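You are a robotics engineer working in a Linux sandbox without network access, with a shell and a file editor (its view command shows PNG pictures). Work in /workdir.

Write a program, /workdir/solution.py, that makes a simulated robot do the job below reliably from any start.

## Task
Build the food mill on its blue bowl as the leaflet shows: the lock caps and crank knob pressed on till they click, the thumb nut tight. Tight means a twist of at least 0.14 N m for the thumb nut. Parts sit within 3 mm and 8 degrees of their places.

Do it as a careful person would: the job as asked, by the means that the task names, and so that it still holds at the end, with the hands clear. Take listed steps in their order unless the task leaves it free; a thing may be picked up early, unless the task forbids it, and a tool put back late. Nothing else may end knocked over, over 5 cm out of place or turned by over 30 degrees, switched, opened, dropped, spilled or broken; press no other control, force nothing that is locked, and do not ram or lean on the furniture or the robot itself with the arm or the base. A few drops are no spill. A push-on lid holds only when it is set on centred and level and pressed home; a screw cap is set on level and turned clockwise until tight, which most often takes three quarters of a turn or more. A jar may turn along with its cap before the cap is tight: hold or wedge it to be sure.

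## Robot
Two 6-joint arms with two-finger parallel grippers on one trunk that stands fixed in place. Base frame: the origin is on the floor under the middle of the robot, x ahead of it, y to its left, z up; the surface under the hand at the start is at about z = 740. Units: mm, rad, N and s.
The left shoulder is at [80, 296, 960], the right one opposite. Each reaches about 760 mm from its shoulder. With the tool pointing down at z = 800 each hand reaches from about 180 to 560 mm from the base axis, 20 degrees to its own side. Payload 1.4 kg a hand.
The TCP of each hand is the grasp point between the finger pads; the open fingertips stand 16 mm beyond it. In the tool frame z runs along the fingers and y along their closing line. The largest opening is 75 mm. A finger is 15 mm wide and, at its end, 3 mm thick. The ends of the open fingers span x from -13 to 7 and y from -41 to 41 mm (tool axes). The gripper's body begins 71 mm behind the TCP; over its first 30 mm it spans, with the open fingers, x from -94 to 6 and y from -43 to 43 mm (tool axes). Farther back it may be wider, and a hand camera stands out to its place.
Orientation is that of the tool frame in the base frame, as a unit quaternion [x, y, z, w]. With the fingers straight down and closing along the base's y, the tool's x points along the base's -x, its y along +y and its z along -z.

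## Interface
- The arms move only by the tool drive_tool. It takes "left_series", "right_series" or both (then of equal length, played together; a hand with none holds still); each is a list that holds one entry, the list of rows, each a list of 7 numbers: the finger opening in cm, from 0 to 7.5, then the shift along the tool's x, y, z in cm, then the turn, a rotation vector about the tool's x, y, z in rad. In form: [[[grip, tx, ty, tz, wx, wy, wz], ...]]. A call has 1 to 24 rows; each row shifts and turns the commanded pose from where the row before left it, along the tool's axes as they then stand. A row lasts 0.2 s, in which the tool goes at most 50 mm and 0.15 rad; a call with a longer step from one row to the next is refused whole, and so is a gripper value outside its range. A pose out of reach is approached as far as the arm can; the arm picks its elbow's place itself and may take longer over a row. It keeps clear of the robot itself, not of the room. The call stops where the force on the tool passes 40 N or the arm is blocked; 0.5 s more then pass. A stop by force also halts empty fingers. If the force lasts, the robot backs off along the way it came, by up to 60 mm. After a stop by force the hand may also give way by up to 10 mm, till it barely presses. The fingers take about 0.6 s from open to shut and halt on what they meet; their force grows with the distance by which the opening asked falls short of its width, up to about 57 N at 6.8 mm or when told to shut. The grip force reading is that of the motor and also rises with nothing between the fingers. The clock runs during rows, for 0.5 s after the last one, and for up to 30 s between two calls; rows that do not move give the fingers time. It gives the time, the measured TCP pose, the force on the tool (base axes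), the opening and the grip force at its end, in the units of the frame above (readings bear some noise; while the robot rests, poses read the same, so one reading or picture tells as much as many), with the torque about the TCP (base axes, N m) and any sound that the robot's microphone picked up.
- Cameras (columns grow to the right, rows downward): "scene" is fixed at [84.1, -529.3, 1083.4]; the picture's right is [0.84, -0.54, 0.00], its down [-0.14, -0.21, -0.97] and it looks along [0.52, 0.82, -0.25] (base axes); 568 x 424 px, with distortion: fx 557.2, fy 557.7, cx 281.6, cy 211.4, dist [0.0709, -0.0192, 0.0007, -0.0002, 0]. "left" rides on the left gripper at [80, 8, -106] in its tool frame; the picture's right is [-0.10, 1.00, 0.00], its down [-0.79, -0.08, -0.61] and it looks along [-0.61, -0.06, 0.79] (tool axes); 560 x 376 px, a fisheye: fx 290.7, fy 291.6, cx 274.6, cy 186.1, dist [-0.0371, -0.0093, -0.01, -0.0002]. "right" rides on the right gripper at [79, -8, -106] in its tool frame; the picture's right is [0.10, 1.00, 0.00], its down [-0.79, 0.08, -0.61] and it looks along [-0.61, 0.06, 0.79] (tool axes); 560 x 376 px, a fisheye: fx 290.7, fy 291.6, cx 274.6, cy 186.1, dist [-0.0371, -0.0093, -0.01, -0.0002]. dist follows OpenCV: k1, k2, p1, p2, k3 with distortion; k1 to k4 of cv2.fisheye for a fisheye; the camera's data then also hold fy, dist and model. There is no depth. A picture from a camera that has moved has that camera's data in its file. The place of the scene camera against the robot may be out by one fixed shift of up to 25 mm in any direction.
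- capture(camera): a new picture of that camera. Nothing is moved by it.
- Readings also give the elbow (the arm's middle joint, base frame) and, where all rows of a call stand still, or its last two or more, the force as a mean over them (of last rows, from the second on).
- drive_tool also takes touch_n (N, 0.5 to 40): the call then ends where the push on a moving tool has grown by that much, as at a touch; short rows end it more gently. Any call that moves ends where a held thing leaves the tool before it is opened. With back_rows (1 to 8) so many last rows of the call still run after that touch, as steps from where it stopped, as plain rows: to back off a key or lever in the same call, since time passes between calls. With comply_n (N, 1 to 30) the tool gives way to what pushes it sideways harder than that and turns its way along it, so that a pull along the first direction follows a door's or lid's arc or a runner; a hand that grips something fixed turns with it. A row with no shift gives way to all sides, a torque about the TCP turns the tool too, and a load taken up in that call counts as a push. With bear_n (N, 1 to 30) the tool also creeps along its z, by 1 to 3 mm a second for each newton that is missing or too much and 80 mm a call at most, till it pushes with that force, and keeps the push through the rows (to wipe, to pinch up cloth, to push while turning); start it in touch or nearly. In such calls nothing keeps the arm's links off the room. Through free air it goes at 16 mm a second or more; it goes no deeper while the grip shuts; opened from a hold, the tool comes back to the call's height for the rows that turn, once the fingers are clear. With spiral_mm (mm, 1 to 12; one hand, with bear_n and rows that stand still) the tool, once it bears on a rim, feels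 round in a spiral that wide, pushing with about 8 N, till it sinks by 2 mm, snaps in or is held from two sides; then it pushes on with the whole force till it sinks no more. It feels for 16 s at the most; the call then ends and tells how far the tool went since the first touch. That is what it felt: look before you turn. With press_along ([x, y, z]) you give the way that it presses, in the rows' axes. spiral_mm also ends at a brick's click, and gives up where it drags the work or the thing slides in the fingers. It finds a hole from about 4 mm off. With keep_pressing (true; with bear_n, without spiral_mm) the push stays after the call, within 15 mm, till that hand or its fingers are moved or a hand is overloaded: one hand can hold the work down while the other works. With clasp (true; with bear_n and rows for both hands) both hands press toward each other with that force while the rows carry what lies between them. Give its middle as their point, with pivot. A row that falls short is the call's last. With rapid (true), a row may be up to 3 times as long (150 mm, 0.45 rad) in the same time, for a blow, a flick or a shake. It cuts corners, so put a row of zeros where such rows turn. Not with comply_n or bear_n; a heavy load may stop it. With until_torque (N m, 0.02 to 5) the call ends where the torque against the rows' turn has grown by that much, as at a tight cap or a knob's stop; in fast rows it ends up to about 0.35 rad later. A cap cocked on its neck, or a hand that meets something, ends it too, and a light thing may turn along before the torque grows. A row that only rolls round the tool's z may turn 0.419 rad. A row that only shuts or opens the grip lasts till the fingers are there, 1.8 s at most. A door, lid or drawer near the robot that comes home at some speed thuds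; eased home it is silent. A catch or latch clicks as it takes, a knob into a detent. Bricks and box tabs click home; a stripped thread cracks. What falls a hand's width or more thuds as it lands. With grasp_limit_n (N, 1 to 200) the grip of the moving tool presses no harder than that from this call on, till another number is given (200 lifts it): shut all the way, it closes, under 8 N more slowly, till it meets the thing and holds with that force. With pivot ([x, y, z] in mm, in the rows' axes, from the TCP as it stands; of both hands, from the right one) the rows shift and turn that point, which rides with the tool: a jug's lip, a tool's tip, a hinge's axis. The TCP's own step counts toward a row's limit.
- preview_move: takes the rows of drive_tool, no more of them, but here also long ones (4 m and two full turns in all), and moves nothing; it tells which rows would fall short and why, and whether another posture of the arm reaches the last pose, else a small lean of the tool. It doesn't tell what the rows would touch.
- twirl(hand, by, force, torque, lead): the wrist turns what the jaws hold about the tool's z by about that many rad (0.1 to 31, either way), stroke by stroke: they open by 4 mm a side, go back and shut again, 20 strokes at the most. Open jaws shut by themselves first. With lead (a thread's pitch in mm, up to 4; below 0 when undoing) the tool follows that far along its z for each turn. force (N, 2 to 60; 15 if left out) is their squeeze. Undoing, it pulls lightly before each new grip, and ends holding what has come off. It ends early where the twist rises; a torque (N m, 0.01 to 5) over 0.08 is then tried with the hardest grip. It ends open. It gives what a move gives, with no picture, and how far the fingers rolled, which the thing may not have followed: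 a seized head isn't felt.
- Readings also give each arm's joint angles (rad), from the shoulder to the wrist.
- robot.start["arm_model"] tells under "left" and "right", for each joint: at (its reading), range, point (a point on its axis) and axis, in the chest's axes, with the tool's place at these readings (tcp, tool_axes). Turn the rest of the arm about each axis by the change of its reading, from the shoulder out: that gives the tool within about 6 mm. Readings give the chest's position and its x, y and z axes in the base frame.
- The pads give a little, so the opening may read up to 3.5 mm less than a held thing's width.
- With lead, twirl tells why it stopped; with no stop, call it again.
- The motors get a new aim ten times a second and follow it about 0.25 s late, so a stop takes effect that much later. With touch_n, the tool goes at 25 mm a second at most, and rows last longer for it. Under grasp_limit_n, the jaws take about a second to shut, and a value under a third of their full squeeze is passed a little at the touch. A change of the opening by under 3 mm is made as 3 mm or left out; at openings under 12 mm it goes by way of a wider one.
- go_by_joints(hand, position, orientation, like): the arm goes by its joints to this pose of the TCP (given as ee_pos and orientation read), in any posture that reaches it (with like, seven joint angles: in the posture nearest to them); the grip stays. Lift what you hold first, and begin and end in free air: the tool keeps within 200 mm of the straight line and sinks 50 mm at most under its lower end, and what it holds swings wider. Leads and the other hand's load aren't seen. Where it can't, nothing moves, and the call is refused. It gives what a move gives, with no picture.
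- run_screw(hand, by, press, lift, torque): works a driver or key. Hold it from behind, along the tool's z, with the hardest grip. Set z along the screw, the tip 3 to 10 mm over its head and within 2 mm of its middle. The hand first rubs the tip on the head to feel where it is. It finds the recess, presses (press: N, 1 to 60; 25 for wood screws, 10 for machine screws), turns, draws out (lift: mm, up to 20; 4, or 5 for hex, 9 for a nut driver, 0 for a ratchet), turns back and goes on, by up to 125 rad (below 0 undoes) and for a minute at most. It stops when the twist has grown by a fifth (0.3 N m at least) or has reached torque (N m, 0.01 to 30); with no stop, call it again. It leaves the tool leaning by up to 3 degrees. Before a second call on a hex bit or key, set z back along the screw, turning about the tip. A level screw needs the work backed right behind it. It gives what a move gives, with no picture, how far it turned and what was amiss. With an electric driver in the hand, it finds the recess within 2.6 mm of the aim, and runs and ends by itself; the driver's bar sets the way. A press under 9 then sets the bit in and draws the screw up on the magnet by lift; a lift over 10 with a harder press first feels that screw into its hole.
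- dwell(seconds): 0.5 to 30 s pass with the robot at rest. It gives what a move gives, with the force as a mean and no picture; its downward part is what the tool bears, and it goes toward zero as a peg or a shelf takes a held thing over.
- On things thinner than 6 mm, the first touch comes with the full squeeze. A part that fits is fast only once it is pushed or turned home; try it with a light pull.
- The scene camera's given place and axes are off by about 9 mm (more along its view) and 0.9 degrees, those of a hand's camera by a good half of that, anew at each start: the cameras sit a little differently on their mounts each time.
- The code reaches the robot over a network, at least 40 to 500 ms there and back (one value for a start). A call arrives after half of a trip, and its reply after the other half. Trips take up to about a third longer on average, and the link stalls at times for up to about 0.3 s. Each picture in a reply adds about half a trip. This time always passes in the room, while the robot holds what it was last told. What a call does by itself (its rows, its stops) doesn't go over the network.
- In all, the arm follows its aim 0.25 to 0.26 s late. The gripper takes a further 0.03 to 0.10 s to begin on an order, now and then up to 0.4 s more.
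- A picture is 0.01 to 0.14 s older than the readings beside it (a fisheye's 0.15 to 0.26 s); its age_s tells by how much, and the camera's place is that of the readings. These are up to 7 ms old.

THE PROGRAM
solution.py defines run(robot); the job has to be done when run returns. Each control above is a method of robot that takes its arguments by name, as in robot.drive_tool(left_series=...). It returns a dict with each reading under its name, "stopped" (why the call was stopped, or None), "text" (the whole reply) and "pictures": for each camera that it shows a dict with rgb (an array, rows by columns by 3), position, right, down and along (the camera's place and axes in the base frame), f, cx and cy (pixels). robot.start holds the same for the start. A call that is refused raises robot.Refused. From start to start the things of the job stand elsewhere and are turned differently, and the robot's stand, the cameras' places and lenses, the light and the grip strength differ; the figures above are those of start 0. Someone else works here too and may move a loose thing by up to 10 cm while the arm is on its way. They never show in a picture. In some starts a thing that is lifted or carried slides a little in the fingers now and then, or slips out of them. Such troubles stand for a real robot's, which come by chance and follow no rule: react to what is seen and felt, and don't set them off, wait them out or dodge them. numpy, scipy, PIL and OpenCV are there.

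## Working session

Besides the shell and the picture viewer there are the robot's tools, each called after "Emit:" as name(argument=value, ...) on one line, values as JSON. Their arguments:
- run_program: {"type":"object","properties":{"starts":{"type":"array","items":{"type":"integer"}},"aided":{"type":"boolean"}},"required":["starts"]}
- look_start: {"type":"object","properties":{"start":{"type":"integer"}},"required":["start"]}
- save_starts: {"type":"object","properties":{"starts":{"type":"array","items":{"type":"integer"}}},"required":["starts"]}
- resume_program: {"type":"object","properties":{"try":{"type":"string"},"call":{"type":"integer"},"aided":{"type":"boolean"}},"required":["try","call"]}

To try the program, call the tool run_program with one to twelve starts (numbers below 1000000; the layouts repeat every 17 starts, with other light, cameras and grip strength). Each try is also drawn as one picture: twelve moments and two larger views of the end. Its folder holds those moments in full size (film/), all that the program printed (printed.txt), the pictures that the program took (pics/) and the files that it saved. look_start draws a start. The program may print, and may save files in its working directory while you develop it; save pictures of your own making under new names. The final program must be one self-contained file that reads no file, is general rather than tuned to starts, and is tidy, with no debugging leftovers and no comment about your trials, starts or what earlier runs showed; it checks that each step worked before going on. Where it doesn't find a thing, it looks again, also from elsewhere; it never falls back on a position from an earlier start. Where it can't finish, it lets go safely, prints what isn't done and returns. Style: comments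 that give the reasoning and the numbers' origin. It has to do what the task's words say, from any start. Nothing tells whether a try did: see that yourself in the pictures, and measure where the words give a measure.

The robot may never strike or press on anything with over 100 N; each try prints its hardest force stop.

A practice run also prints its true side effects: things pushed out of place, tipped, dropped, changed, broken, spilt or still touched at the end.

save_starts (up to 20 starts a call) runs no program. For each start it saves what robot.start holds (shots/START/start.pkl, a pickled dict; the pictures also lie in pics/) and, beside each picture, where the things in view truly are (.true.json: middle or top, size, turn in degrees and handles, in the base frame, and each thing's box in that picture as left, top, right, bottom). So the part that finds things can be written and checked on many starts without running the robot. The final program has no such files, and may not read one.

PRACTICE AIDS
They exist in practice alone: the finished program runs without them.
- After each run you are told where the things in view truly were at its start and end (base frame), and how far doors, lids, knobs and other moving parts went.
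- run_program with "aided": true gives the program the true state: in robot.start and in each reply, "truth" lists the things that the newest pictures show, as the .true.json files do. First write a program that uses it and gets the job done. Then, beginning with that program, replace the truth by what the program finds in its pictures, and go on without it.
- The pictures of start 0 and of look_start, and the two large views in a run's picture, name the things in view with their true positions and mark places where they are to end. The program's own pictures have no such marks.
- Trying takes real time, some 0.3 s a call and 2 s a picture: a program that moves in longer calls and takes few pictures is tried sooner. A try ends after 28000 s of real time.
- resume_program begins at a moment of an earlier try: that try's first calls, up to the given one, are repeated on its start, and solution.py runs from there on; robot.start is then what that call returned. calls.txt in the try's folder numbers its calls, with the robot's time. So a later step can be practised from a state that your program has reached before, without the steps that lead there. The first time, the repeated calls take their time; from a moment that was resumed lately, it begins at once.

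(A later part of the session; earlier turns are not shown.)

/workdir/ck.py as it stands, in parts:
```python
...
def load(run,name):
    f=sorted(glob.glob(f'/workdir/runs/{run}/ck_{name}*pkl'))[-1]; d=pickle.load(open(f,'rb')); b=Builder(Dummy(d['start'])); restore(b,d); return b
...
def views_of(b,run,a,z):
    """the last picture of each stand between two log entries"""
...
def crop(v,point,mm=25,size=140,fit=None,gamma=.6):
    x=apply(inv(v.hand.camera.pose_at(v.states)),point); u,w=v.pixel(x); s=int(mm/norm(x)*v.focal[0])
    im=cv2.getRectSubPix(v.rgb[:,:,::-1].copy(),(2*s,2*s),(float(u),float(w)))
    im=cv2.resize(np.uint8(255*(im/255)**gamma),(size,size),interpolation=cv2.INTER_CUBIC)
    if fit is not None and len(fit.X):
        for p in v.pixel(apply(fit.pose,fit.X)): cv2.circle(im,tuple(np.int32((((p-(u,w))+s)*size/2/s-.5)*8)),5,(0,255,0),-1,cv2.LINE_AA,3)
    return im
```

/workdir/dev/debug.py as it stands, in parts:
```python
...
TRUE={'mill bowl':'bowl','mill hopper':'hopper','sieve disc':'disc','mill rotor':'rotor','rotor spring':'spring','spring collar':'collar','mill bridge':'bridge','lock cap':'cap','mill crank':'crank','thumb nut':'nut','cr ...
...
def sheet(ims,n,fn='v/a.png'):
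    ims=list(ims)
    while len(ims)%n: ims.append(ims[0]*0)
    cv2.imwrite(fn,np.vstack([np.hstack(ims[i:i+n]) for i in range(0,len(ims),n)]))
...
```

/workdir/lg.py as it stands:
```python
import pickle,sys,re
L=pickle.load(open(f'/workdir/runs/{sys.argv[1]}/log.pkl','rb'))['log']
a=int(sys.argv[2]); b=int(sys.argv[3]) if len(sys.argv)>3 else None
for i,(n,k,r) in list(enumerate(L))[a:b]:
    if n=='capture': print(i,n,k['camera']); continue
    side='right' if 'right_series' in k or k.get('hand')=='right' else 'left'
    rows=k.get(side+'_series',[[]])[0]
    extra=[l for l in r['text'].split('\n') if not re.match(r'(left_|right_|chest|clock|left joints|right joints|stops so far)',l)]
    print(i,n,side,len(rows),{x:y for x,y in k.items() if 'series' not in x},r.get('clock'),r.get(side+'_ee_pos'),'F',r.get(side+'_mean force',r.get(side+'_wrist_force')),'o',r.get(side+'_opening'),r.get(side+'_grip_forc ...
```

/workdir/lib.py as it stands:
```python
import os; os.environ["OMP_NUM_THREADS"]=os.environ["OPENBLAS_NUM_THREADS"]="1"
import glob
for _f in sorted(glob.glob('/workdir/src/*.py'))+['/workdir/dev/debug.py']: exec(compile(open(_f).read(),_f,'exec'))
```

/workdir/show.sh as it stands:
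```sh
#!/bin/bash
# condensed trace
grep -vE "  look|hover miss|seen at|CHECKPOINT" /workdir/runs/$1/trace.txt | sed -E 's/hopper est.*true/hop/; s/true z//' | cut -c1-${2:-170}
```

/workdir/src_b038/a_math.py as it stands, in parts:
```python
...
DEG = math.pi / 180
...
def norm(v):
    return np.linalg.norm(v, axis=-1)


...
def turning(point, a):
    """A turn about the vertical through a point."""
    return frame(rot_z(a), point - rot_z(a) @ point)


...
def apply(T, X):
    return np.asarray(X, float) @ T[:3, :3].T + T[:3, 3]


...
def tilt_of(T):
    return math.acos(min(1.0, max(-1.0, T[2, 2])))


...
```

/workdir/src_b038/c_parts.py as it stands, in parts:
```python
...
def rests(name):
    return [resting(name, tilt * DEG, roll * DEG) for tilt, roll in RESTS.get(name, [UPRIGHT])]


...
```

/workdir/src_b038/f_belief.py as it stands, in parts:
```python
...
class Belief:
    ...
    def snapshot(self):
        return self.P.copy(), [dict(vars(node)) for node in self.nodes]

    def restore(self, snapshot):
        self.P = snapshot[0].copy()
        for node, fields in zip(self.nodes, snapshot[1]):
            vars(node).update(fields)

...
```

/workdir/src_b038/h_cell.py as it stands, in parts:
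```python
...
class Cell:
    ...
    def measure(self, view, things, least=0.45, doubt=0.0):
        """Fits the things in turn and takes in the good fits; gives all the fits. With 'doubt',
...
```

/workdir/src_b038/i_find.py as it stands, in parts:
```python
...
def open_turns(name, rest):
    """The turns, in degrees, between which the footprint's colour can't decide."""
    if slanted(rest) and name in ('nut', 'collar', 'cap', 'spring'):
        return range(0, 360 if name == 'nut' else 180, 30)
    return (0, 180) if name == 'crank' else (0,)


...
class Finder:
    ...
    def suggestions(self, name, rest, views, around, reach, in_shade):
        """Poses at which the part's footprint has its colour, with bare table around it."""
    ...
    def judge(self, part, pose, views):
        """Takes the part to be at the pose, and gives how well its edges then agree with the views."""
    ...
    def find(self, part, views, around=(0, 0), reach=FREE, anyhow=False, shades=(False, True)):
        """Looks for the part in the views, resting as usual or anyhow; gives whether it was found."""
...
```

```bash
cd /workdir && for s in 17 18 21; do echo "### $s"; ./show.sh 039_start$s 150 | grep -v " find " ; done
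```

```text
### 17
[20] survey front 265 wall 595 missing []
[20] == nut
[23]   located nut est [408.3 189.  750.6] y0 t0.0 z739.8 true [409 190 751] y179 t0 z740
[23]  pick left pitch 22 nut est [408.3 189.  750.6] y0 t0.0 z739.8 true [409 190 751] y179 t0 z740
[33]  picked left open 25.5 slid [ 0.8 -0.4  0.7 -0.5 -1.6 -0. ]
[38] SEARCH nut
[90] SETBACK the nut is nowhere to be seen
[90] WITHDRAW left None False
[94] WITHDRAW right None False
[98] SEARCH nut
[125]   located nut est [369.9 186.7 750.8] y-180 t180.0 z761.6 true [370 188 751] y-32 t180 z740
[126]  pick left pitch 35 nut est [369.9 186.7 750.8] y-180 t180.0 z761.6 true [370 188 751] y-32 t180 z740
[137]  picked left open 25.5 slid [ 0.6  0.1 -0.5  1.5 -2.7  0.1]
[145]  lower nut -> 1.8 at [-0.3 -0.2  0.5] F [-1.41  1.75  4.4 ]
[148]   set down left tilt 105 [355.  31. 758.]
[148] SEARCH nut
[165]   located nut est [365.   22.7 751.3] y35 t65.0 z746.7 true [366  24 751] y119 t66 z732
[166]  pick left pitch 22 nut est [365.   22.7 751.3] y35 t65.0 z746.7 true [366  24 751] y119 t66 z732
[178]  picked left open 25.5 slid [ 0.7 -0.1  0.8  0.6 -1.9 -0. ]
[184]  lower nut -> 3.1 at [-0.2  0.2 -0.3] F [-4.8   4.01 12.08]
[187]   set down left tilt 15 [358.  41. 742.]
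[187] SEARCH nut
[204]   located nut est [357.1  40.9 750.8] y0 t0.0 z740.0 true [358  41 751] y47 t0 z740
[204] READY nut est [357.1  40.9 750.8] y0 t0.0 z740.0 true [358  41 751] y47 t0 z740
[204] == collar
[207]   located collar est [339.3 238.9 745.1] y5 t0.1 z740.1 true [342 238 745] y-31 t0 z740
[207]  pick left pitch 22 collar est [339.3 238.9 745.1] y5 t0.1 z740.1 true [342 238 745] y-31 t0 z740
[219]  picked left open 20.4 slid [-0.6  0.1 -0.5  0.3  0.3 -0. ]
[224] SEARCH collar
[236]   located collar est [352.6 232.  750.9] y2 t90.0 z750.9 true [354 232 751] y-101 t90 z737
[237]  pick left pitch 45 collar est [352.6 232.  750.9] y2 t90.0 z750.9 true [354 232 751] y-101 t90 z737
[247]   !! ['stopped in row 3 (left hand): the force on the tool passed its limit at 45 N (the readings are from after the stop); the commanded pose i
[247] SETBACK the left arm was stopped: stopped in row 3 (left hand): the force on the tool passed its limit at 45 N (the readings are from after the 
[247] WITHDRAW left None False
[251] WITHDRAW right None False
[255] SEARCH collar
[269]   located collar est [352.6 232.9 751. ] y-11 t90.0 z751.0 true [354 232 751] y-101 t90 z737
[270]  pick left pitch 45 collar est [352.6 232.9 751. ] y-11 t90.0 z751.0 true [354 232 751] y-101 t90 z737
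[280]   !! ['stopped in row 3 (left hand): the force on the tool passed its limit at 52 N (the readings are from after the stop); the commanded pose i
[280] SETBACK the left arm was stopped: stopped in row 3 (left hand): the force on the tool passed its limit at 52 N (the readings are from after the 
[280] WITHDRAW left None False
[284] WITHDRAW right None False
[288] SEARCH collar
[300]   located collar est [352.9 232.7 751. ] y-10 t90.0 z751.0 true [354 232 751] y-101 t90 z737
[301]  pick left pitch 45 collar est [352.9 232.7 751. ] y-10 t90.0 z751.0 true [354 232 751] y-101 t90 z737
[313]   SURPRISE l rotor
[313]  picked left open 20.4 slid [ 0.   0.2 -0.5  0.   2.2  0. ]
[323]  lower collar -> 3.8 at [-1.3 -2.5  1.1] F [-0.2   3.84  9.04]
[326]   set down left tilt 15 [361. 141. 743.]
[326] SEARCH collar
[326]  tight way left 0.74
[338]   located collar est [358.3 137.1 745. ] y0 t0.0 z740.0 true [359 137 745] y39 t0 z740
[338] READY collar est [358.3 137.1 745. ] y0 t0.0 z740.0 true [359 137 745] y39 t0 z740
[338] == cap
[340]   SURPRISE l bowl
[340]   located cap est [412.8  94.2 748.1] y-1 t0.1 z739.9 true [413  93 748] y126 t0 z740
[340]  pick left pitch 22 cap est [412.8  94.2 748.1] y-1 t0.1 z739.9 true [413  93 748] y126 t0 z740
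[349]  picked left open 15.6 slid [-0.4 -0.1 -0.6  0.8  2.4 -0. ]
[354] SEARCH cap
[373]   located cap est [393.1 117.1 748.2] y112 t90.0 z748.2 true [394 116 748] y35 t90 z738
[374]  pick right pitch 30 cap est [393.1 117.1 748.2] y112 t90.0 z748.2 true [394 116 748] y35 t90 z738
[388]  picked right open 16.0 slid [-0.5  0.  -0.1  0.5 -1.7  0. ]
[397]  lower cap -> 0.5 at [ 0.4  2.  -0.9] F [-3.14 -3.47  5.85]
[400]   set down right tilt 15 [419.  78. 742.]
[400] SEARCH cap
[417]   located cap est [420.   80.8 748.2] y-0 t0.0 z740.0 true [421  80 748] y163 t0 z740
[417] READY cap est [420.   80.8 748.2] y-0 t0.0 z740.0 true [421  80 748] y163 t0 z740
[417] == knob
[422]   located knob est [298.4 104.7 751.1] y31 t90.0 z751.1 true [300 105 751] y-149 t88 z739
[422]  pick left pitch 22 knob est [298.4 104.7 751.1] y31 t90.0 z751.1 true [300 105 751] y-149 t88 z739
[433]  picked left open 20.7 slid [ 0.6 -0.1  0.1 -0.1 -5.8  0. ]
[438] SEARCH knob
[454]   located knob est [298.7 104.2 755.6] y1 t0.1 z739.9 true [300 104 756] y-155 t0 z740
[454] READY knob est [298.7 104.2 755.6] y1 t0.1 z739.9 true [300 104 756] y-155 t0 z740
[454] == spring
[457]   located spring est [345.5 419.8 749.9] y0 t0.0 z740.0 true [348 418 750] y7 t0 z740
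[457]  pick left pitch 22 spring est [345.5 419.8 749.9] y0 t0.0 z740.0 true [348 418 750] y7 t0 z740
[471]  picked left open 14.6 slid [ 0.  -0.2  0.5 -1.9  3.4 -0.1]
[472] SETBACK a pose is out of the left arm's reach
[475] SEARCH spring
[516]   located spring est [353.2 405.2 749.9] y1 t0.0 z740.0 true [357 403 750] y6 t0 z740
[516] READY spring est [353.2 405.2 749.9] y1 t0.0 z740.0 true [357 403 750] y6 t0 z740
### 18
[26] survey front 300 wall 495 missing []
[26] == cap
[28]   located cap est [335.9 255.4 748.2] y-1 t0.0 z740.0 true [336 255 748] y20 t0 z740
[28]  pick left pitch 22 cap est [335.9 255.4 748.2] y-1 t0.0 z740.0 true [336 255 748] y20 t0 z740
[39]  picked left open 15.8 slid [ 0.6 -0.5 -0.2 -0.   1.5 -0.1]
[40] SETBACK a pose is out of the left arm's reach
[43] SEARCH cap
[55]   located cap est [341.5 248.8 748.2] y0 t0.0 z740.0 true [344 248 748] y20 t0 z740
[55] READY cap est [341.5 248.8 748.2] y0 t0.0 z740.0 true [344 248 748] y20 t0 z740
[55] == bridge
[59]   located bridge est [ 424.4 -142.3  745.2] y49 t0.2 z740.2 true [ 427 -141  745] y49 t0 z740
[59]  pick right pitch 22 bridge est [ 424.4 -142.3  745.2] y49 t0.2 z740.2 true [ 427 -141  745] y49 t0 z740
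[70]  picked right open 19.8 slid [-0.8  0.1  0.6  0.3  0.7 -0.2]
[75] SEARCH bridge
[88]   located bridge est [447.3 -83.6 745.1] y54 t0.1 z740.0 true [450 -83 745] y54 t0 z740
[89]  pick right pitch 28 bridge est [447.3 -83.6 745.1] y54 t0.1 z740.0 true [450 -83 745] y54 t0 z740
[100]  picked right open 19.8 slid [-0.9  0.2  0.5  0.8  0.4 -0.2]
[100]  tight way right -inf
[100] SETBACK no clear way for the right arm
[100] WITHDRAW left None False
[104] WITHDRAW right bridge False
[113]  lower bridge -> 1.9 at [-0.  -0.9  0.3] F [-2.6  -2.45  6.13]
[116]   set down right tilt 0 [447. -84. 740.]
[116] SEARCH bridge
[127]   located bridge est [444.6 -80.8 745.1] y54 t0.1 z740.0 true [447 -80 745] y54 t0 z740
[128]  pick right pitch 22 bridge est [444.6 -80.8 745.1] y54 t0.1 z740.0 true [447 -80 745] y54 t0 z740
[141]  picked right open 20.8 slid [ 0.2  0.1  0.6  0.5 -0.   0. ]
[141]  tight way right -inf
[141] SETBACK no clear way for the right arm
[141] WITHDRAW left None False
[145] WITHDRAW right bridge False
[154]  lower bridge -> 2.8 at [ 0.1 -1.  -0.9] F [-1.31 -2.31 13.2 ]
[157]   set down right tilt 0 [445. -81. 740.]
[157] SEARCH bridge
[168]   located bridge est [446.  -81.3 745.1] y54 t0.1 z740.0 true [449 -81 745] y54 t0 z740
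[169]  pick right pitch 22 bridge est [446.  -81.3 745.1] y54 t0.1 z740.0 true [449 -81 745] y54 t0 z740
[179]  picked right open 19.8 slid [-0.8  0.1  0.5  0.3  0.3 -0.1]
[179]  tight way right -inf
[179] SETBACK no clear way for the right arm
[179] WITHDRAW left None False
[183] WITHDRAW right bridge False
[194]  lower bridge -> 1.5 at [-0.8 -0.9  0. ] F [-2.72 -1.12  3.95]
[197]   set down right tilt 0 [446. -81. 740.]
[197] GAVEUP bridge
[197] == cap
[200]   located cap est [473.   20.9 748.2] y4 t0.0 z740.0 true [476  21 748] y60 t0 z740
[200]  pick left pitch 22 cap est [473.   20.9 748.2] y4 t0.0 z740.0 true [476  21 748] y60 t0 z740
[210]  picked left open 15.8 slid [-0.  -0.4  0.   0.9  1.5 -0.1]
[215] SEARCH cap
[238] SETBACK the ends of the cap can't be told apart
[238] WITHDRAW left None False
[242] WITHDRAW right None False
[246] SEARCH cap
[267] SETBACK the ends of the cap can't be told apart
[267] WITHDRAW left None False
[271] WITHDRAW right None False
[275] SEARCH cap
[298] SETBACK the ends of the cap can't be told apart
[298] WITHDRAW left None False
[302] WITHDRAW right None False
[306] GAVEUP cap
[306] == knob
[312]   located knob est [353.2  53.4 751.1] y-105 t89.8 z751.0 true [358  53 751] y75 t88 z739
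[312]  pick left pitch 30 knob est [353.2  53.4 751.1] y-105 t89.8 z751.0 true [358  53 751] y75 t88 z739
[323]  picked left open 20.8 slid [ 0.4 -0.2  0.9 -0.3 -0.3  0. ]
[328] SEARCH knob
[347]   located knob est [337.1 -34.4 750.9] y79 t90.0 z750.9 true [342 -34 751] y-3 t90 z738
[348]  pick left pitch 22 knob est [337.1 -34.4 750.9] y79 t90.0 z750.9 true [342 -34 751] y-3 t90 z738
[361]  picked left open 20.8 slid [ 0.5  0.4  0.1  0.8 -3.9 -0. ]
[370]  lower knob -> 2.4 at [-0.4  0.8 -1. ] F [-4.51  3.24 11.83]
[373]   set down left tilt 90 [394.  52. 751.]
[379]   located knob est [379.6  60.9 750.9] y140 t90.0 z750.9 true [383  61 751] y61 t90 z738
[379] READY knob est [379.6  60.9 750.9] y140 t90.0 z750.9 true [383  61 751] y61 t90 z738
[379] == nut
[382]   located nut est [ 382.  -106.3  750.6] y1 t0.0 z739.8 true [ 386 -106  751] y-135 t0 z740
[382]  pick right pitch 22 nut est [ 382.  -106.3  750.6] y1 t0.0 z739.8 true [ 386 -106  751] y-135 t0 z740
[391]  picked right open 25.7 slid [-0.7  0.2  0.2 -0.  -1.  -0. ]
[396] SEARCH nut
[408]   located nut est [ 307.8 -112.7  751.3] y136 t65.0 z746.7 true [ 311 -112  751] y-101 t65 z730
[409]  pick left pitch 22 nut est [ 307.8 -112.7  751.3] y136 t65.0 z746.7 true [ 311 -112  751] y-101 t65 z730
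[419]  picked left open 25.4 slid [ 1.5  0.3 -0.2  0.6 -1.3 -0. ]
[428]  lower nut -> -2.5 at [ 1.   2.2 -4.6] F [-1.55 -0.91  7.55]
[431]   set down left tilt 15 [380. 137. 742.]
[431] SEARCH nut
[443]   located nut est [382.2 138.8 750.8] y0 t0.0 z740.0 true [387 139 751] y-124 t0 z740
[443] READY nut est [382.2 138.8 750.8] y0 t0.0 z740.0 true [387 139 751] y-124 t0 z740
### 21
[18] survey front 340 wall 532 missing []
[18] == cap
[22]   located cap est [558.4  -3.9 748. ] y1 t0.0 z739.8 true [558  -2 748] y-54 t0 z740
[22]  pick left pitch 34 cap est [558.4  -3.9 748. ] y1 t0.0 z739.8 true [558  -2 748] y-54 t0 z740
[34]  picked left open 15.8 slid [-1.2  0.5  0.4  1.1  2.8 -0. ]
[36]   !! ['stopped in row 12 (left hand): the force on the tool passed its limit at 40 N (the readings are from after the stop); the commanded pose i
[36] SETBACK the left arm was stopped: stopped in row 12 (left hand): the force on the tool passed its limit at 40 N (the readings are from after the 
[39] SEARCH cap
[54]   located cap est [549.8 -24.7 748.3] y-87 t90.0 z748.3 true [550 -21 748] y-126 t90 z739
[55]  pick left pitch 35 cap est [549.8 -24.7 748.3] y-87 t90.0 z748.3 true [550 -21 748] y-126 t90 z739
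[71]  picked left open 15.8 slid [-0.3  0.1  3.1  0.3 -6.2  0. ]
[83]  lower cap -> 2.5 at [0.3 1.9 1.1] F [-0.87 -1.5   3.77]
[86]   set down left tilt 15 [379.  98. 742.]
[86] SEARCH cap
[147] SETBACK the cap is nowhere to be seen
[147] WITHDRAW left None False
[151] WITHDRAW right None False
[155] SEARCH cap
[184]   located cap est [375.8  98.  748.2] y-0 t0.0 z740.0 true [377  98 748] y69 t0 z740
[184] READY cap est [375.8  98.  748.2] y-0 t0.0 z740.0 true [377  98 748] y69 t0 z740
[184] == crank
[187]   located crank est [408.7 324.2 753.1] y-45 t0.0 z740.2 true [410 323 753] y-44 t0 z740
[187]  pick left pitch 22 crank est [408.7 324.2 753.1] y-45 t0.0 z740.2 true [410 323 753] y-44 t0 z740
[197]  picked left open 21.4 slid [-2.9 -0.   0.8 -0.1  1.1 -0.5]
[202] SEARCH crank
[212]   located crank est [442.9 289.7 753. ] y-18 t0.0 z740.0 true [445 288 753] y-17 t0 z740
[212] READY crank est [442.9 289.7 753. ] y-18 t0.0 z740.0 true [445 288 753] y-17 t0 z740
[212] == nut
[214]   located nut est [463.7 137.1 750.5] y0 t0.0 z739.7 true [465 137 751] y-6 t0 z740
[214]  pick left pitch 22 nut est [463.7 137.1 750.5] y0 t0.0 z739.7 true [465 137 751] y-6 t0 z740
[226]  picked left open 25.6 slid [ 0.3 -0.3  0.2 -0.5 -1.  -0. ]
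[231] SEARCH nut
[246]   located nut est [409.5 155.7 751.3] y-21 t65.0 z746.7 true [412 156 751] y38 t65 z730
[247]  pick left pitch 0 nut est [409.5 155.7 751.3] y-21 t65.0 z746.7 true [412 156 751] y38 t65 z730
[259]   !! ['stopped in row 4 (left hand): the held thing left the tool; the commanded pose is now the measured one']
[259] SETBACK the left arm was stopped: stopped in row 4 (left hand): the held thing left the tool; the commanded pose is now the measured one
[259] WITHDRAW left nut False
[263] WITHDRAW right None False
[267] SEARCH nut
[279]   located nut est [413.8 157.9 750.8] y-0 t0.0 z740.0 true [415 157 751] y23 t0 z740
[279] READY nut est [413.8 157.9 750.8] y-0 t0.0 z740.0 true [415 157 751] y23 t0 z740
[279] == collar
[281]   located collar est [491.9  78.3 745.1] y0 t0.0 z740.1 true [494  79 745] y-9 t0 z740
[281]  pick left pitch 22 collar est [491.9  78.3 745.1] y0 t0.0 z740.1 true [494  79 745] y-9 t0 z740
[293]  picked left open 20.6 slid [-0.2  0.   0.5  0.2  0.3 -0. ]
[298] SEARCH collar
[311]   located collar est [496.8  74.7 745. ] y0 t0.0 z740.0 true [498  76 745] y-11 t0 z740
[311] READY collar est [496.8  74.7 745. ] y0 t0.0 z740.0 true [498  76 745] y-11 t0 z740
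[311] == spring
[314]   located spring est [500.3 317.7 750. ] y1 t0.0 z740.1 true [502 317 750] y2 t0 z740
[314]  pick left pitch 22 spring est [500.3 317.7 750. ] y1 t0.0 z740.1 true [502 317 750] y2 t0 z740
[326]  picked left open 14.4 slid [-0.2 -0.1 -0.   0.4  2.8 -0.1]
[331] SEARCH spring
[343]   located spring est [499.3 320.5 747.6] y161 t90.0 z747.6 true [501 320 748] y77 t90 z738
[344]  pick left pitch 45 spring est [499.3 320.5 747.6] y161 t90.0 z747.6 true [501 320 748] y77 t90 z738
[357]  picked left open 14.8 slid [ 0.2  0.1 -0.8  0.1  1.9  0.1]
[365]  lower spring -> 0.9 at [ 1.8  1.8 -1.1] F [-3.86 -0.58  7.77]
[368]   set down left tilt 15 [439.  98. 742.]
[368] SEARCH spring
[384]   located spring est [441.3  97.5 749.9] y1 t0.0 z740.0 true [442  99 750] y-102 t0 z740
[384] READY spring est [441.3  97.5 749.9] y1 t0.0 z740.0 true [442  99 750] y-102 t0 z740
```

```bash
cd /workdir && for s in 22 24 28; do echo "### $s"; ./show.sh 039_start$s 140 | grep -vE " find |WITHDRAW|SEARCH| picked" ; done
```

```text
### 22
[22] survey front 305 wall 492 missing []
[22] == cap
[25]   located cap est [365.5 110.  748.3] y0 t0.0 z740.1 true [365 111 748] y-169 t0 z740
[25]  pick left pitch 22 cap est [365.5 110.  748.3] y0 t0.0 z740.1 true [365 111 748] y-169 t0 z740
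[38]   !! ['heard: thud']
[56]   located cap est [367.6 102.4 748.2] y-151 t90.0 z748.2 true [367 103 748] y122 t89 z736
[57]  pick left pitch 45 cap est [367.6 102.4 748.2] y-151 t90.0 z748.2 true [367 103 748] y122 t89 z736
[78]  lower cap -> 1.8 at [ 0.3  1.6 -0.1] F [-3.56  0.08  7.16]
[81]   set down left tilt 15 [399.  78. 742.]
[98]   located cap est [398.4  77.4 748.2] y-0 t0.0 z740.0 true [399  78 748] y37 t0 z740
[98] READY cap est [398.4  77.4 748.2] y-0 t0.0 z740.0 true [399  78 748] y37 t0 z740
[98] == knob
[100]   SURPRISE l knob
[102]   located knob est [314.6  72.1 751. ] y-76 t89.9 z750.9 true [316  72 751] y-165 t90 z738
[102]  pick left pitch 22 knob est [314.6  72.1 751. ] y-76 t89.9 z750.9 true [316  72 751] y-165 t90 z738
[135]   located knob est [337.8  -9.2 750.9] y106 t90.0 z750.9 true [339  -7 751] y-161 t90 z738
[136]  pick left pitch 22 knob est [337.8  -9.2 750.9] y106 t90.0 z750.9 true [339  -7 751] y-161 t90 z738
[161]  lower knob -> 1.4 at [ 1.   1.4 -1.1] F [-1.04 -0.52  8.67]
[164]   set down left tilt 90 [354.  48. 751.]
[168]   located knob est [338.3  38.6 751. ] y-154 t90.0 z751.0 true [339  39 751] y-60 t90 z738
[168] READY knob est [338.3  38.6 751. ] y-154 t90.0 z751.0 true [339  39 751] y-60 t90 z738
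[168] == spring
[170]   located spring est [396.8 203.3 749.9] y-0 t0.1 z740.0 true [398 203 750] y82 t0 z740
[170]  pick left pitch 22 spring est [396.8 203.3 749.9] y-0 t0.1 z740.0 true [398 203 750] y82 t0 z740
[181] SETBACK a pose is out of the left arm's reach
[196]   located spring est [406.3 191.7 749.9] y0 t0.0 z740.0 true [406 191 750] y81 t0 z740
[196] READY spring est [406.3 191.7 749.9] y0 t0.0 z740.0 true [406 191 750] y81 t0 z740
[196] == cap
[200]   located cap est [346.7 -31.6 748.3] y-0 t0.0 z740.1 true [348 -31 748] y-107 t0 z740
[201]  pick left pitch 22 cap est [346.7 -31.6 748.3] y-0 t0.0 z740.1 true [348 -31 748] y-107 t0 z740
[211] SETBACK a pose is out of the left arm's reach
[227]   SURPRISE r rotor
[233]   located cap est [354.9 -20.9 748.2] y-0 t0.0 z740.0 true [357 -20 748] y-106 t0 z740
[234] READY cap est [354.9 -20.9 748.2] y-0 t0.0 z740.0 true [357 -20 748] y-106 t0 z740
[234] == nut
[236]   located nut est [ 354.9 -118.5  750.8] y1 t0.0 z740.0 true [ 357 -118  751] y-101 t0 z740
[236]  pick right pitch 22 nut est [ 354.9 -118.5  750.8] y1 t0.0 z740.0 true [ 357 -118  751] y-101 t0 z740
[250] SETBACK a pose is out of the right arm's reach
[267]   located nut est [ 358.2 -115.5  750.8] y0 t0.0 z740.0 true [ 361 -115  751] y-101 t0 z740
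[268] READY nut est [ 358.2 -115.5  750.8] y0 t0.0 z740.0 true [ 361 -115  751] y-101 t0 z740
### 24
[24] survey front 230 wall 562 missing []
[24] == collar
[28]   located collar est [398.6 400.1 745. ] y0 t0.0 z740.0 true [399 399 745] y-108 t0 z740
[28]  pick left pitch 22 collar est [398.6 400.1 745. ] y0 t0.0 z740.0 true [399 399 745] y-108 t0 z740
[41] SETBACK a pose is out of the left arm's reach
[58]   located collar est [364.9 389.  745. ] y0 t0.0 z740.0 true [367 388 745] y-39 t180 z740
[58] READY collar est [364.9 389.  745. ] y0 t0.0 z740.0 true [367 388 745] y-39 t180 z740
[58] == spring
[61]   located spring est [310.4 345.2 750.1] y-5 t0.0 z740.2 true [313 345 750] y-172 t0 z740
[61]  pick left pitch 22 spring est [310.4 345.2 750.1] y-5 t0.0 z740.2 true [313 345 750] y-172 t0 z740
[66]   !! ["left hand out of reach, approached as far as the arm can: row 2 (row 2: the arm would meet the robot's body; short by 3.0 mm and
[66] SETBACK the left arm was stopped: out of reach
[74] == cap
[78]   located cap est [ 475.8 -100.4  748.3] y2 t0.0 z740.1 true [ 477 -100  748] y41 t0 z740
[78]  pick right pitch 22 cap est [ 475.8 -100.4  748.3] y2 t0.0 z740.1 true [ 477 -100  748] y41 t0 z740
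[113]   located cap est [489.8 -87.5 748.4] y-89 t90.0 z748.3 true [491 -88 748] y0 t88 z737
[114]  pick right pitch 22 cap est [489.8 -87.5 748.4] y-89 t90.0 z748.3 true [491 -88 748] y0 t88 z737
[134]  lower cap -> 1.0 at [ 0.5  0.3 -1.7] F [-2.39 -2.33 10.19]
[137]   set down right tilt 90 [344.  47. 748.]
[144]   located cap est [339.3  38.9 748.3] y-121 t90.0 z748.3 true [341  41 748] y-32 t88 z737
[145]  pick left pitch 30 cap est [339.3  38.9 748.3] y-121 t90.0 z748.3 true [341  41 748] y-32 t88 z737
[166]  lower cap -> 5.8 at [ 2.6 -3.3  1.6] F [-5.57  7.22 16.28]
[169]   set down left tilt 15 [339.  42. 742.]
[190]   located cap est [345.3  32.6 748.2] y0 t0.0 z740.0 true [348  34 748] y18 t0 z740
[190] READY cap est [345.3  32.6 748.2] y0 t0.0 z740.0 true [348  34 748] y18 t0 z740
[190] == knob
[197]   located knob est [386.8 484.1 750.9] y19 t90.0 z750.9 true [390 483 751] y-162 t88 z739
[197]  pick left pitch 22 knob est [386.8 484.1 750.9] y19 t90.0 z750.9 true [390 483 751] y-162 t88 z739
[214] SETBACK a pose is out of the left arm's reach
[236]   located knob est [394.5 466.3 750.9] y17 t90.0 z750.9 true [398 466 751] y-165 t88 z739
[236] READY knob est [394.5 466.3 750.9] y17 t90.0 z750.9 true [398 466 751] y-165 t88 z739
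[236] == crank
[239]   located crank est [416.8 348.1 753. ] y56 t0.1 z740.0 true [420 349 753] y55 t0 z740
[239]  pick left pitch 22 crank est [416.8 348.1 753. ] y56 t0.1 z740.0 true [420 349 753] y55 t0 z740
[273]   located crank est [434.4 355.4 753. ] y50 t0.0 z740.0 true [438 357 753] y50 t0 z740
[273] READY crank est [434.4 355.4 753. ] y50 t0.0 z740.0 true [438 357 753] y50 t0 z740
### 28
[22] survey front 302 wall 492 missing []
[22] == cap
[26]   located cap est [321.5 120.3 748.3] y3 t0.0 z740.1 true [322 121 748] y-25 t0 z740
[26]  pick left pitch 22 cap est [321.5 120.3 748.3] y3 t0.0 z740.1 true [322 121 748] y-25 t0 z740
[36] SETBACK a pose is out of the left arm's reach
[87] SETBACK the cap is nowhere to be seen
[138] SETBACK the cap is nowhere to be seen
[193] SETBACK the cap is nowhere to be seen
[201] GAVEUP cap
[201] == nut
[204]   located nut est [396.3 112.8 750.6] y1 t0.0 z739.8 true [397 115 751] y94 t0 z740
[204]  pick left pitch 22 nut est [396.3 112.8 750.6] y1 t0.0 z739.8 true [397 115 751] y94 t0 z740
[215] SETBACK a pose is out of the left arm's reach
[233]   located nut est [409.6 109.7 750.8] y0 t0.0 z740.0 true [411 112 751] y94 t0 z740
[233] READY nut est [409.6 109.7 750.8] y0 t0.0 z740.0 true [411 112 751] y94 t0 z740
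[233] == cap
[236]   located cap est [387.1 239.4 748.1] y-2 t0.0 z739.9 true [389 241 748] y-160 t0 z740
[236]  pick left pitch 22 cap est [387.1 239.4 748.1] y-2 t0.0 z739.9 true [389 241 748] y-160 t0 z740
[249] SETBACK a pose is out of the left arm's reach
[265]   located cap est [396.3 225.3 748.2] y0 t0.0 z740.0 true [399 226 748] y-160 t0 z740
[265] READY cap est [396.3 225.3 748.2] y0 t0.0 z740.0 true [399 226 748] y-160 t0 z740
[265] == crank
[268]   located crank est [411.1 302.9 752.9] y60 t0.3 z740.0 true [415 304 753] y59 t0 z740
[268]  pick left pitch 22 crank est [411.1 302.9 752.9] y60 t0.3 z740.0 true [415 304 753] y59 t0 z740
[341] SETBACK the crank is nowhere to be seen
[395] SETBACK the crank is nowhere to be seen
[450] SETBACK the crank is nowhere to be seen
[458] GAVEUP crank
[458] == bridge
[462]   located bridge est [474.6 -68.5 745.4] y26 t0.2 z740.4 true [474 -70 745] y26 t0 z740
[462]  pick right pitch 22 bridge est [474.6 -68.5 745.4] y26 t0.2 z740.4 true [474 -70 745] y26 t0 z740
[494]   located bridge est [510.  -28.3 745.4] y35 t0.4 z740.4 true [510 -31 747] y35 t5 z740
[495]  pick right pitch 22 bridge est [510.  -28.3 745.4] y35 t0.4 z740.4 true [510 -31 747] y35 t5 z740
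[517]  lower bridge -> -0.0 at [-0.1 -0.3 -1.8] F [-2.   -1.28  6.83]
[520]   set down right tilt 0 [440.   0. 740.]
[523]   located bridge est [439.5   0.3 745.1] y30 t0.0 z740.1 true [439  -1 745] y29 t0 z740
[523] READY bridge est [439.5   0.3 745.1] y30 t0.0 z740.1 true [439  -1 745] y29 t0 z740
```

```bash
cd /workdir && grep -vE "hover miss|CHECKPOINT" runs/039_start28/trace.txt | sed -n '1,60p' | cut -c1-150; cat ov.py; cat t77.py
```

```text
[22] survey front 302 wall 492 missing []
[22] == cap
[26]   look l bow:0.84 cra:0.90 kno:0.97 nut:0.82 col:0.95 cap:0.95 cap:0.79
[26]   located cap est [321.5 120.3 748.3] y3 t0.0 z740.1 true [322 121 748] y-25 t0 z740
[26]  pick left pitch 22 cap est [321.5 120.3 748.3] y3 t0.0 z740.1 true [322 121 748] y-25 t0 z740
[28]   look l bow:0.85 bri:0.92 cap:0.80
[30]   look l bow:0.86 bri:0.98 cap:0.78
[35]   look l bow:0.83 bri:1.00 cap:0.72
[35]  picked left open 15.6 slid [ 0.7 -0.9 -0.1 -0.7 -0.4 -0. ]
[36] SETBACK a pose is out of the left arm's reach
[39] SEARCH cap
[47]  find True cap est [333.1 115.4 748.2] y-0 t0.0 z740.0 true [335 118 748] y-25 t0 z740
[50]   look l bow:0.75 bri:0.95 cra:0.90
[53]   look l bow:0.87 rot:0.84 bri:1.00
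[53]  find False cap est [332.8 115.7 748.2] y-0 t0.0 z740.0 true [335 118 748] y-25 t0 z740
[73]  find False cap est [332.8 115.7 748.2] y-0 t0.0 z740.0 true [335 118 748] y-25 t0 z740
[87]  find False cap est [332.8 115.7 748.2] y-0 t0.0 z740.0 true [335 118 748] y-25 t0 z740
[87] SETBACK the cap is nowhere to be seen
[87] WITHDRAW left None False
[91] WITHDRAW right None False
[95] SEARCH cap
[115]  find True cap est [333.4 115.5 748.2] y0 t0.0 z740.0 true [335 118 748] y-25 t0 z740
[118]   look l bow:0.80 bri:0.96 cra:0.80
[120]   look l bow:0.89 rot:0.84 bri:1.00
[120]  find False cap est [333.4 115.6 748.2] y0 t0.0 z740.0 true [335 118 748] y-25 t0 z740
[133]  find True cap est [333.4 115.3 748.2] y-0 t0.0 z740.0 true [335 118 748] y-25 t0 z740
[136]   look l bow:0.77 bri:0.96 cra:0.79
[138]   look l bow:0.89 rot:0.87 bri:1.00
[138]  find False cap est [333.4 115.4 748.2] y-0 t0.0 z740.0 true [335 118 748] y-25 t0 z740
[138] SETBACK the cap is nowhere to be seen
[138] WITHDRAW left None False
[142] WITHDRAW right None False
[146] SEARCH cap
[167]  find True cap est [332.9 115.5 748.2] y-0 t0.0 z740.0 true [335 118 748] y-25 t0 z740
[170]   look l bow:0.76 bri:0.96 cra:0.75
[172]   look l bow:0.87 rot:0.84 bri:1.00
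[172]  find False cap est [332.9 115.6 748.2] y-0 t0.0 z740.0 true [335 118 748] y-25 t0 z740
[188]  find True cap est [333.3 115.2 748.2] y-0 t0.0 z740.0 true [335 118 748] y-25 t0 z740
[191]   look l bow:0.82 bri:0.95 cra:0.77
[193]   look l bow:0.90 rot:0.85 bri:1.00
[193]  find False cap est [333.4 115.2 748.2] y-0 t0.0 z740.0 true [335 118 748] y-25 t0 z740
[193] SETBACK the cap is nowhere to be seen
[193] WITHDRAW left None False
[197] WITHDRAW right None False
[201] GAVEUP cap
[201] == nut
[204]   look l bri:0.91 bow:0.86 kno:0.94 spr:0.92 cap:0.84 nut:0.85
[204]   located nut est [396.3 112.8 750.6] y1 t0.0 z739.8 true [397 115 751] y94 t0 z740
[204]  pick left pitch 22 nut est [396.3 112.8 750.6] y1 t0.0 z739.8 true [397 115 751] y94 t0 z740
[207]   look l bow:0.86 rot:0.82 bri:0.92 nut:0.81
[209]   look l bow:0.83 rot:0.83 bri:0.88 nut:0.82
[214]   look l bow:0.79 rot:0.83 bri:0.96 nut:0.83
[214]  picked left open 25.3 slid [-1.1  0.4 -0.2  0.  -0.3 -0.1]
[215] SETBACK a pose is out of the left arm's reach
[218] SEARCH nut
[227]  find True nut est [409.1 108.8 750.8] y-1 t0.0 z740.0 true [411 112 751] y94 t0 z740
[231]   look l bow:0.82 hop:0.20! rot:0.00! bri:1.00 cra:0.75
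[233]   look l bow:0.73 rot:0.00! bri:0.95
[233]  find True nut est [409.6 109.7 750.8] y0 t0.0 z740.0 true [411 112 751] y94 t0 z740
[233]   located nut est [409.6 109.7 750.8] y0 t0.0 z740.0 true [411 112 751] y94 t0 z740
import sys,glob,cv2,numpy as np
run=sys.argv[1]; ims=[]; full=sys.argv[2]=='f'
for n in sys.argv[2+full:]:
    f=glob.glob(f'/workdir/runs/{run}/ov/%04d_*.jpg'%int(n))[0]; im=cv2.imread(f)
    im=cv2.resize(im[:,40:1080],None,fx=.66,fy=.66,interpolation=cv2.INTER_AREA) if full else im[0:500,230:890].copy()
    cv2.putText(im,n,(5,20),0,.7,(0,0,255),2); ims.append(im)
k=min(len(ims),2) if len(ims)<=4 else 3
while len(ims)%k: ims.append(ims[0]*0)
im=np.vstack([np.hstack(ims[i:i+k]) for i in range(0,len(ims),k)])
if k==3: im=cv2.resize(im,None,fx=.7,fy=.7,interpolation=cv2.INTER_AREA)
cv2.imwrite('/workdir/v/a.png',im)
# finding dropped parts, offline
from ck import *
import re
ims=[]
for f in sorted(glob.glob('runs/038*/trace.txt')):
    run=f.split('/')[1]; lines=open(f).read().split('\n')
    if sys.argv[1:] and run[-2:] not in sys.argv[1:]: continue
    for i,l in enumerate(lines):
        m=re.search(r'DROP (\w+) from \((.*?)\) .*\(\[(.*?)\], (\d+), (.*?)\) views (\d+) (\d+)',l)
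        if not m: continue
        ck=[x for x in lines[i:] if 'CHECKPOINT' in x][0].split()[2]; cl=lines[i:lines.index([x for x in lines[i:] if 'CHECKPOINT' in x][0])]
        cl=[x for x in cl if 'CLOSE' in x]
        b=load(run,ck+'.'); p=b.cell.parts[int(ck[4:])]; centre=np.array(eval(m[3])); xy=eval(m[2]); t0=time.time()
        V=views_of(b,run,int(m[6]),int(m[7]))
        ok=b.finder.find(p,V,xy,200,True)
        s='%s %s true t%s y%s | '%(run[-2:],p.name,m[4],m[5])+('t%.0f d%.0f'%(tilt_of(p.pose)/DEG,norm(p.middle-centre)) if ok else 'MISS')+' %.0fs'%(time.time()-t0)
        bad=not ok or abs(wrap(tilt_of(p.pose)/DEG-int(m[4]),180))>8 or norm(p.middle-centre)>10
        if cl:
            C=views_of(b,run,*map(int,cl[0].split()[3:5]))
            ok=b.finder.find(p,C[1:],centre[:2],30,True); bad=True
            s+=' | close '+('t%.0f d%.0f'%(tilt_of(p.pose)/DEG,norm(p.middle-centre)) if ok else 'MISS')
            if ok:
                for v in C:
                    fit=b.cell.measure(v,[p])[p]; s+=' %.2f'%fit.match
                    if p.name in('cap','knob'):
                        T=fit.pose; eye=inv(T)[:3,3]; h=p.shape.height; end=h*(eye[2]>h/2)
                        core,face=(v.sample(v.light,v.pixel(apply(T,np.vstack([sample_circle(0,0,end,r,1)[0] for r in radii])))[None]).mean() for radii in ((1,2.2),(6.3,7.3)))
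                        s+='(%.2f@%.2f)'%(core/face,abs(unit(eye-end*UP)[2]))
                ims.append(crop(C[1],p.middle,45 if p.shape.radius>30 else 22,fit=b.cell.overlay(C[1],p)))
        if bad: print(s,flush=True)
if ims: sheet(ims,8,'v/a%s.png'%sys.argv[1])
```

```bash
cd /workdir && cat > t79.py <<'EOF'
# candidates of find(), offline: run ck a z [x y reach]
from ck import *
run,ck,a,z=sys.argv[1:5]; b=load(run,ck+'.'); p=b.cell.parts[int(ck[4:])]
V=views_of(b,run,int(a),int(z)); t=[t for v in V for t in v.truth if TRUE.get(t['name'])==p.name]; t=min(t,key=lambda t:norm(t['centre']-p.middle)); print(t['centre'],t['tilt'],len(V))
xy=t['centre'][:2]; p.known=False
for v in V: b.cell.measure(v,[q for q in b.cell.parts if q.known and q.shape.radius>30 and norm(q.middle-t['centre'])<300],.55,4.)
before=b.belief.snapshot(); F=b.finder
for sh in (False,True):
    for rest in rests(p.name):
        for col,pose in F.suggestions(p.name,rest,V,xy,int(sys.argv[5]) if sys.argv[5:] else 30,sh):
            m=apply(pose,p.shape.middle); ms=[]
            for turn in open_turns(p.name,rest):
                ms.append(F.judge(p,turning(m,turn*DEG)@pose,V)); b.belief.restore(before)
            print(sh,'tilt %.0f'%(tilt_of(rest)/DEG),m.round(),'col %.2f'%col,np.array(ms))
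ims=[]
for v in V[:8]:
    ims.append(crop(v,np.array(t['centre']),60 if p.shape.radius>25 else 35,240))
sheet(ims,4)
EOF
ls runs/039_start28/ | grep ck_; python t79.py 039_start28 drop7 47 53 ; python t79.py 039_start28 drop8 47 53
```

```text
ck_drop10.pkl
ck_drop6.pkl
ck_drop7.pkl
ck_drop8.pkl
ck_drop9.pkl
ck_end.pkl
[389.0, 241.0, 748.0] 0 2
False tilt 0 [378. 235. 748.] col 0.73 [0.78]
False tilt 90 [382. 238. 748.] col 0.74 [0.77 0.79 0.56 0.57 0.54 0.71]
True tilt 0 [378. 235. 748.] col 0.72 [0.78]
True tilt 90 [382. 238. 748.] col 0.73 [0.77 0.79 0.56 0.57 0.54 0.71]
[335.0, 118.0, 748.0] 0 2
False tilt 0 [332. 118. 748.] col 0.46 [0.65]
False tilt 90 [332. 118. 748.] col 0.45 [0.47 0.5  0.44 0.56 0.48 0.48]
True tilt 0 [330. 120. 748.] col 0.50 [0.65]
True tilt 90 [332. 118. 748.] col 0.53 [0.48 0.48 0.48 0.49 0.43 0.56]
```

View /workdir/v/a.png

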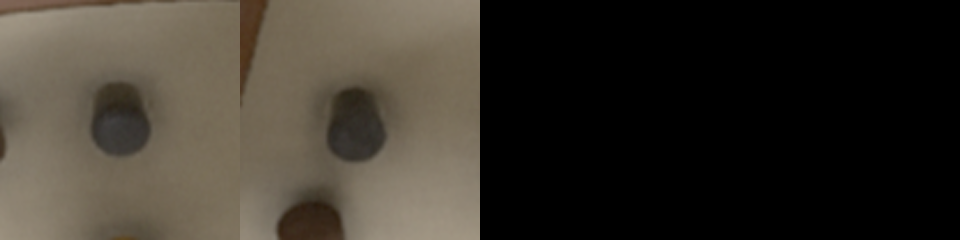

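```bash
cd /workdir && python ov.py 039_start28 f 50 53 && cp v/a.png v/b.png
```

```text
(no output)
```

View /workdir/v/b.png

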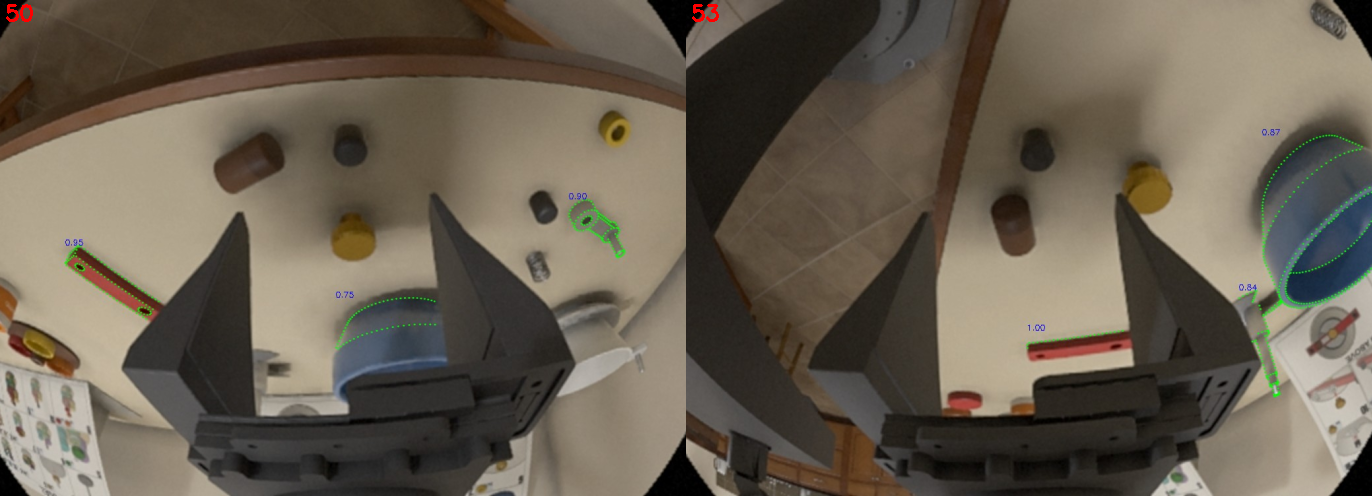

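```bash
cd /workdir && grep -E "find|SEARCH|SETBACK|look" runs/039_start17/trace.txt | sed -n '5,14p' | cut -c1-130; echo; awk -F'[][]' '$2>=86 && $2<=185' runs/039_start21/trace.txt | grep -E "find|SEARCH|SETBACK|look" | cut -c1-130; echo;  awk -F'[][]' '$2>=215 && $2<=240' runs/039_start18/trace.txt | grep -E "find|SEARCH|SETBACK|look" | cut -c1-130; echo; awk -F'[][]' '$2>=275 && $2<=345' runs/039_start28/trace.txt | grep -E "find|SEARCH|SETBACK|look|heard" | cut -c1-130
```

```text
[38] SEARCH nut
[45]  find True nut est [369.7 186.6 750.8] y-179 t180.0 z761.6 true [370 188 751] y-32 t180 z740
[48]   look l bow:0.76 rot:0.88! bri:0.95
[50]   look l bow:0.77 rot:0.00! bri:0.93
[50]  find False nut est [369.6 186.8 750.8] y-179 t180.0 z761.6 true [370 188 751] y-32 t180 z740
[71]  find False nut est [369.7 186.8 750.8] y-179 t180.0 z761.6 true [370 188 751] y-32 t180 z740
[90]  find False nut est [369.7 186.8 750.8] y-179 t180.0 z761.6 true [370 188 751] y-32 t180 z740
[90] SETBACK the nut is nowhere to be seen
[98] SEARCH nut
[120]  find True nut est [370.1 185.6 750.8] y-180 t180.0 z761.6 true [370 188 751] y-32 t180 z740

[86] SEARCH cap
[95]  find True cap est [376.9  97.4 748.2] y0 t0.0 z740.0 true [377  98 748] y69 t0 z740
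[98]   look l bow:0.89! rot:0.93 bri:0.92 cra:0.89
[100]   look l rot:0.69 bri:0.97
[100]  find False cap est [376.8  97.4 748.2] y0 t0.0 z740.0 true [377  98 748] y69 t0 z740
[120]  find True cap est [376.9  97.3 748.2] y-0 t0.0 z740.0 true [377  98 748] y69 t0 z740
[123]   look l bow:0.82! rot:0.91 bri:0.91 cra:0.87
[125]   look l rot:0.77 bri:0.98
[125]  find False cap est [376.9  97.2 748.2] y-0 t0.0 z740.0 true [377  98 748] y69 t0 z740
[141]  find True cap est [514.9 -56.6 748.3] y101 t90.0 z748.3 true [415  51 748] y-160 t0 z740
[144]   look r bow:0.99! dis:0.94 rot:0.75 bri:0.93
[147]   look r bow:0.89 dis:0.95 rot:0.74 bri:0.79
[147]  find False cap est [514.7 -56.6 748.3] y101 t90.0 z748.3 true [415  51 748] y-160 t0 z740
[147] SETBACK the cap is nowhere to be seen
[155] SEARCH cap
[176]  find True cap est [374.8  98.2 748.2] y-0 t0.0 z740.0 true [377  98 748] y69 t0 z740
[179]   look l bow:0.89! rot:0.91 bri:0.91 cra:0.85
[181]   look l rot:0.75 bri:0.95
[181]  find True cap est [375.8  98.1 748.2] y-0 t0.0 z740.0 true [377  98 748] y69 t0 z740
[184]   look l bow:0.86 rot:0.79 bri:0.86 cap:0.94

[215] SEARCH cap
[226]  find True cap est [506.3  81.8 748.2] y96 t90.0 z748.2 true [509  83 748] y-171 t89 z736
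[229]   look l bow:0.69 dis:0.98 rot:0.91 bri:0.95
[231]   look l bow:0.56 rot:0.90 bri:0.85
[231]  find True cap est [505.2  84.7 748.2] y110 t90.0 z748.2 true [509  83 748] y-171 t89 z736
[234]   look l bow:0.53! rot:0.90 bri:0.86 cap:0.00!
[236]   look l bow:0.44! rot:0.88 bri:0.90 cap:0.00!
[238]   look l bow:0.62 rot:0.84 bri:0.93 cap:0.00!
[238] SETBACK the ends of the cap can't be told apart

[280]   look l hop:0.25! cra:0.80
[285] SEARCH crank
[292]  find False crank est [411.1 290.3 753. ] y59 t0.0 z740.0 true [418 338 750] y133 t90 z737
[314]  find True crank est [744.5 355.9 749.9] y-154 t90.0 z750.9 true [418 338 750] y133 t90 z737
[317]   look l hop:0.12! cra:0.50!
[319]   look l hop:0.16! cra:0.46!
[319]  find False crank est [744.5 355.9 749.9] y-154 t90.0 z750.9 true [418 338 750] y133 t90 z737
[334]  find True crank est [414.9 337.4 749.9] y133 t90.0 z750.9 true [418 338 750] y133 t90 z737
[338]   look l bow:0.79 hop:0.29! cra:0.83
[341]   look l bow:0.65! hop:0.18! cra:0.86
[341]  find False crank est [415.1 337.7 750. ] y133 t90.1 z751.0 true [418 338 750] y133 t90 z737
[341] SETBACK the crank is nowhere to be seen
```

```bash
cd /workdir && python lg.py 039_start17 238 250 | cut -c1-330; python ov.py 039_start28 f 338 341 && cp v/a.png v/b.png; grep -A2 -i "force stop\|stopped" runs/039_start17/calls.txt | head -20 | cut -c1-300
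```

```text
238 capture left
239 capture left
240 drive_tool left 4 {} 409.6 [350.0, 232.2, 770.4] F [0.05, -0.47, 0.84] o 45.9 0.1 
241 capture left
242 capture left
243 drive_tool left 4 {} 411.3 [346.0, 230.1, 756.9] F [-5.37, 2.88, 10.06] o 45.9 0.1 
244 drive_tool left 3 {} 412.5 [346.6, 230.7, 757.1] F [-11.75, 4.05, 13.55] o 45.9 0.0 
245 drive_tool left 3 {} 413.7 [347.1, 231.8, 756.7] F [-18.75, 6.22, 23.71] o 45.6 0.0 
246 drive_tool left 3 {} 414.8 [345.9, 230.6, 756.8] F [-20.4, 8.56, 32.59] o 45.6 0.0 ['stopped in row 3 (left hand): the force on the tool passed its limit at 45 N (the readings are from after the stop); the commanded pose is now the measured one']
247 drive_tool left 2 {} 415.7 [345.8, 230.6, 756.8] F [-8.43, 3.96, 12.59] o 45.9 0.1 
248 drive_tool left 1 {} 417.6 [346.2, 233.4, 757.2] F [-5.43, 3.88, 8.82] o 57.5 0.1 
249 drive_tool left 1 {} 418.3 [346.2, 233.4, 757.2] F [-5.2, 3.48, 8.81] o 57.5 0.1 
```

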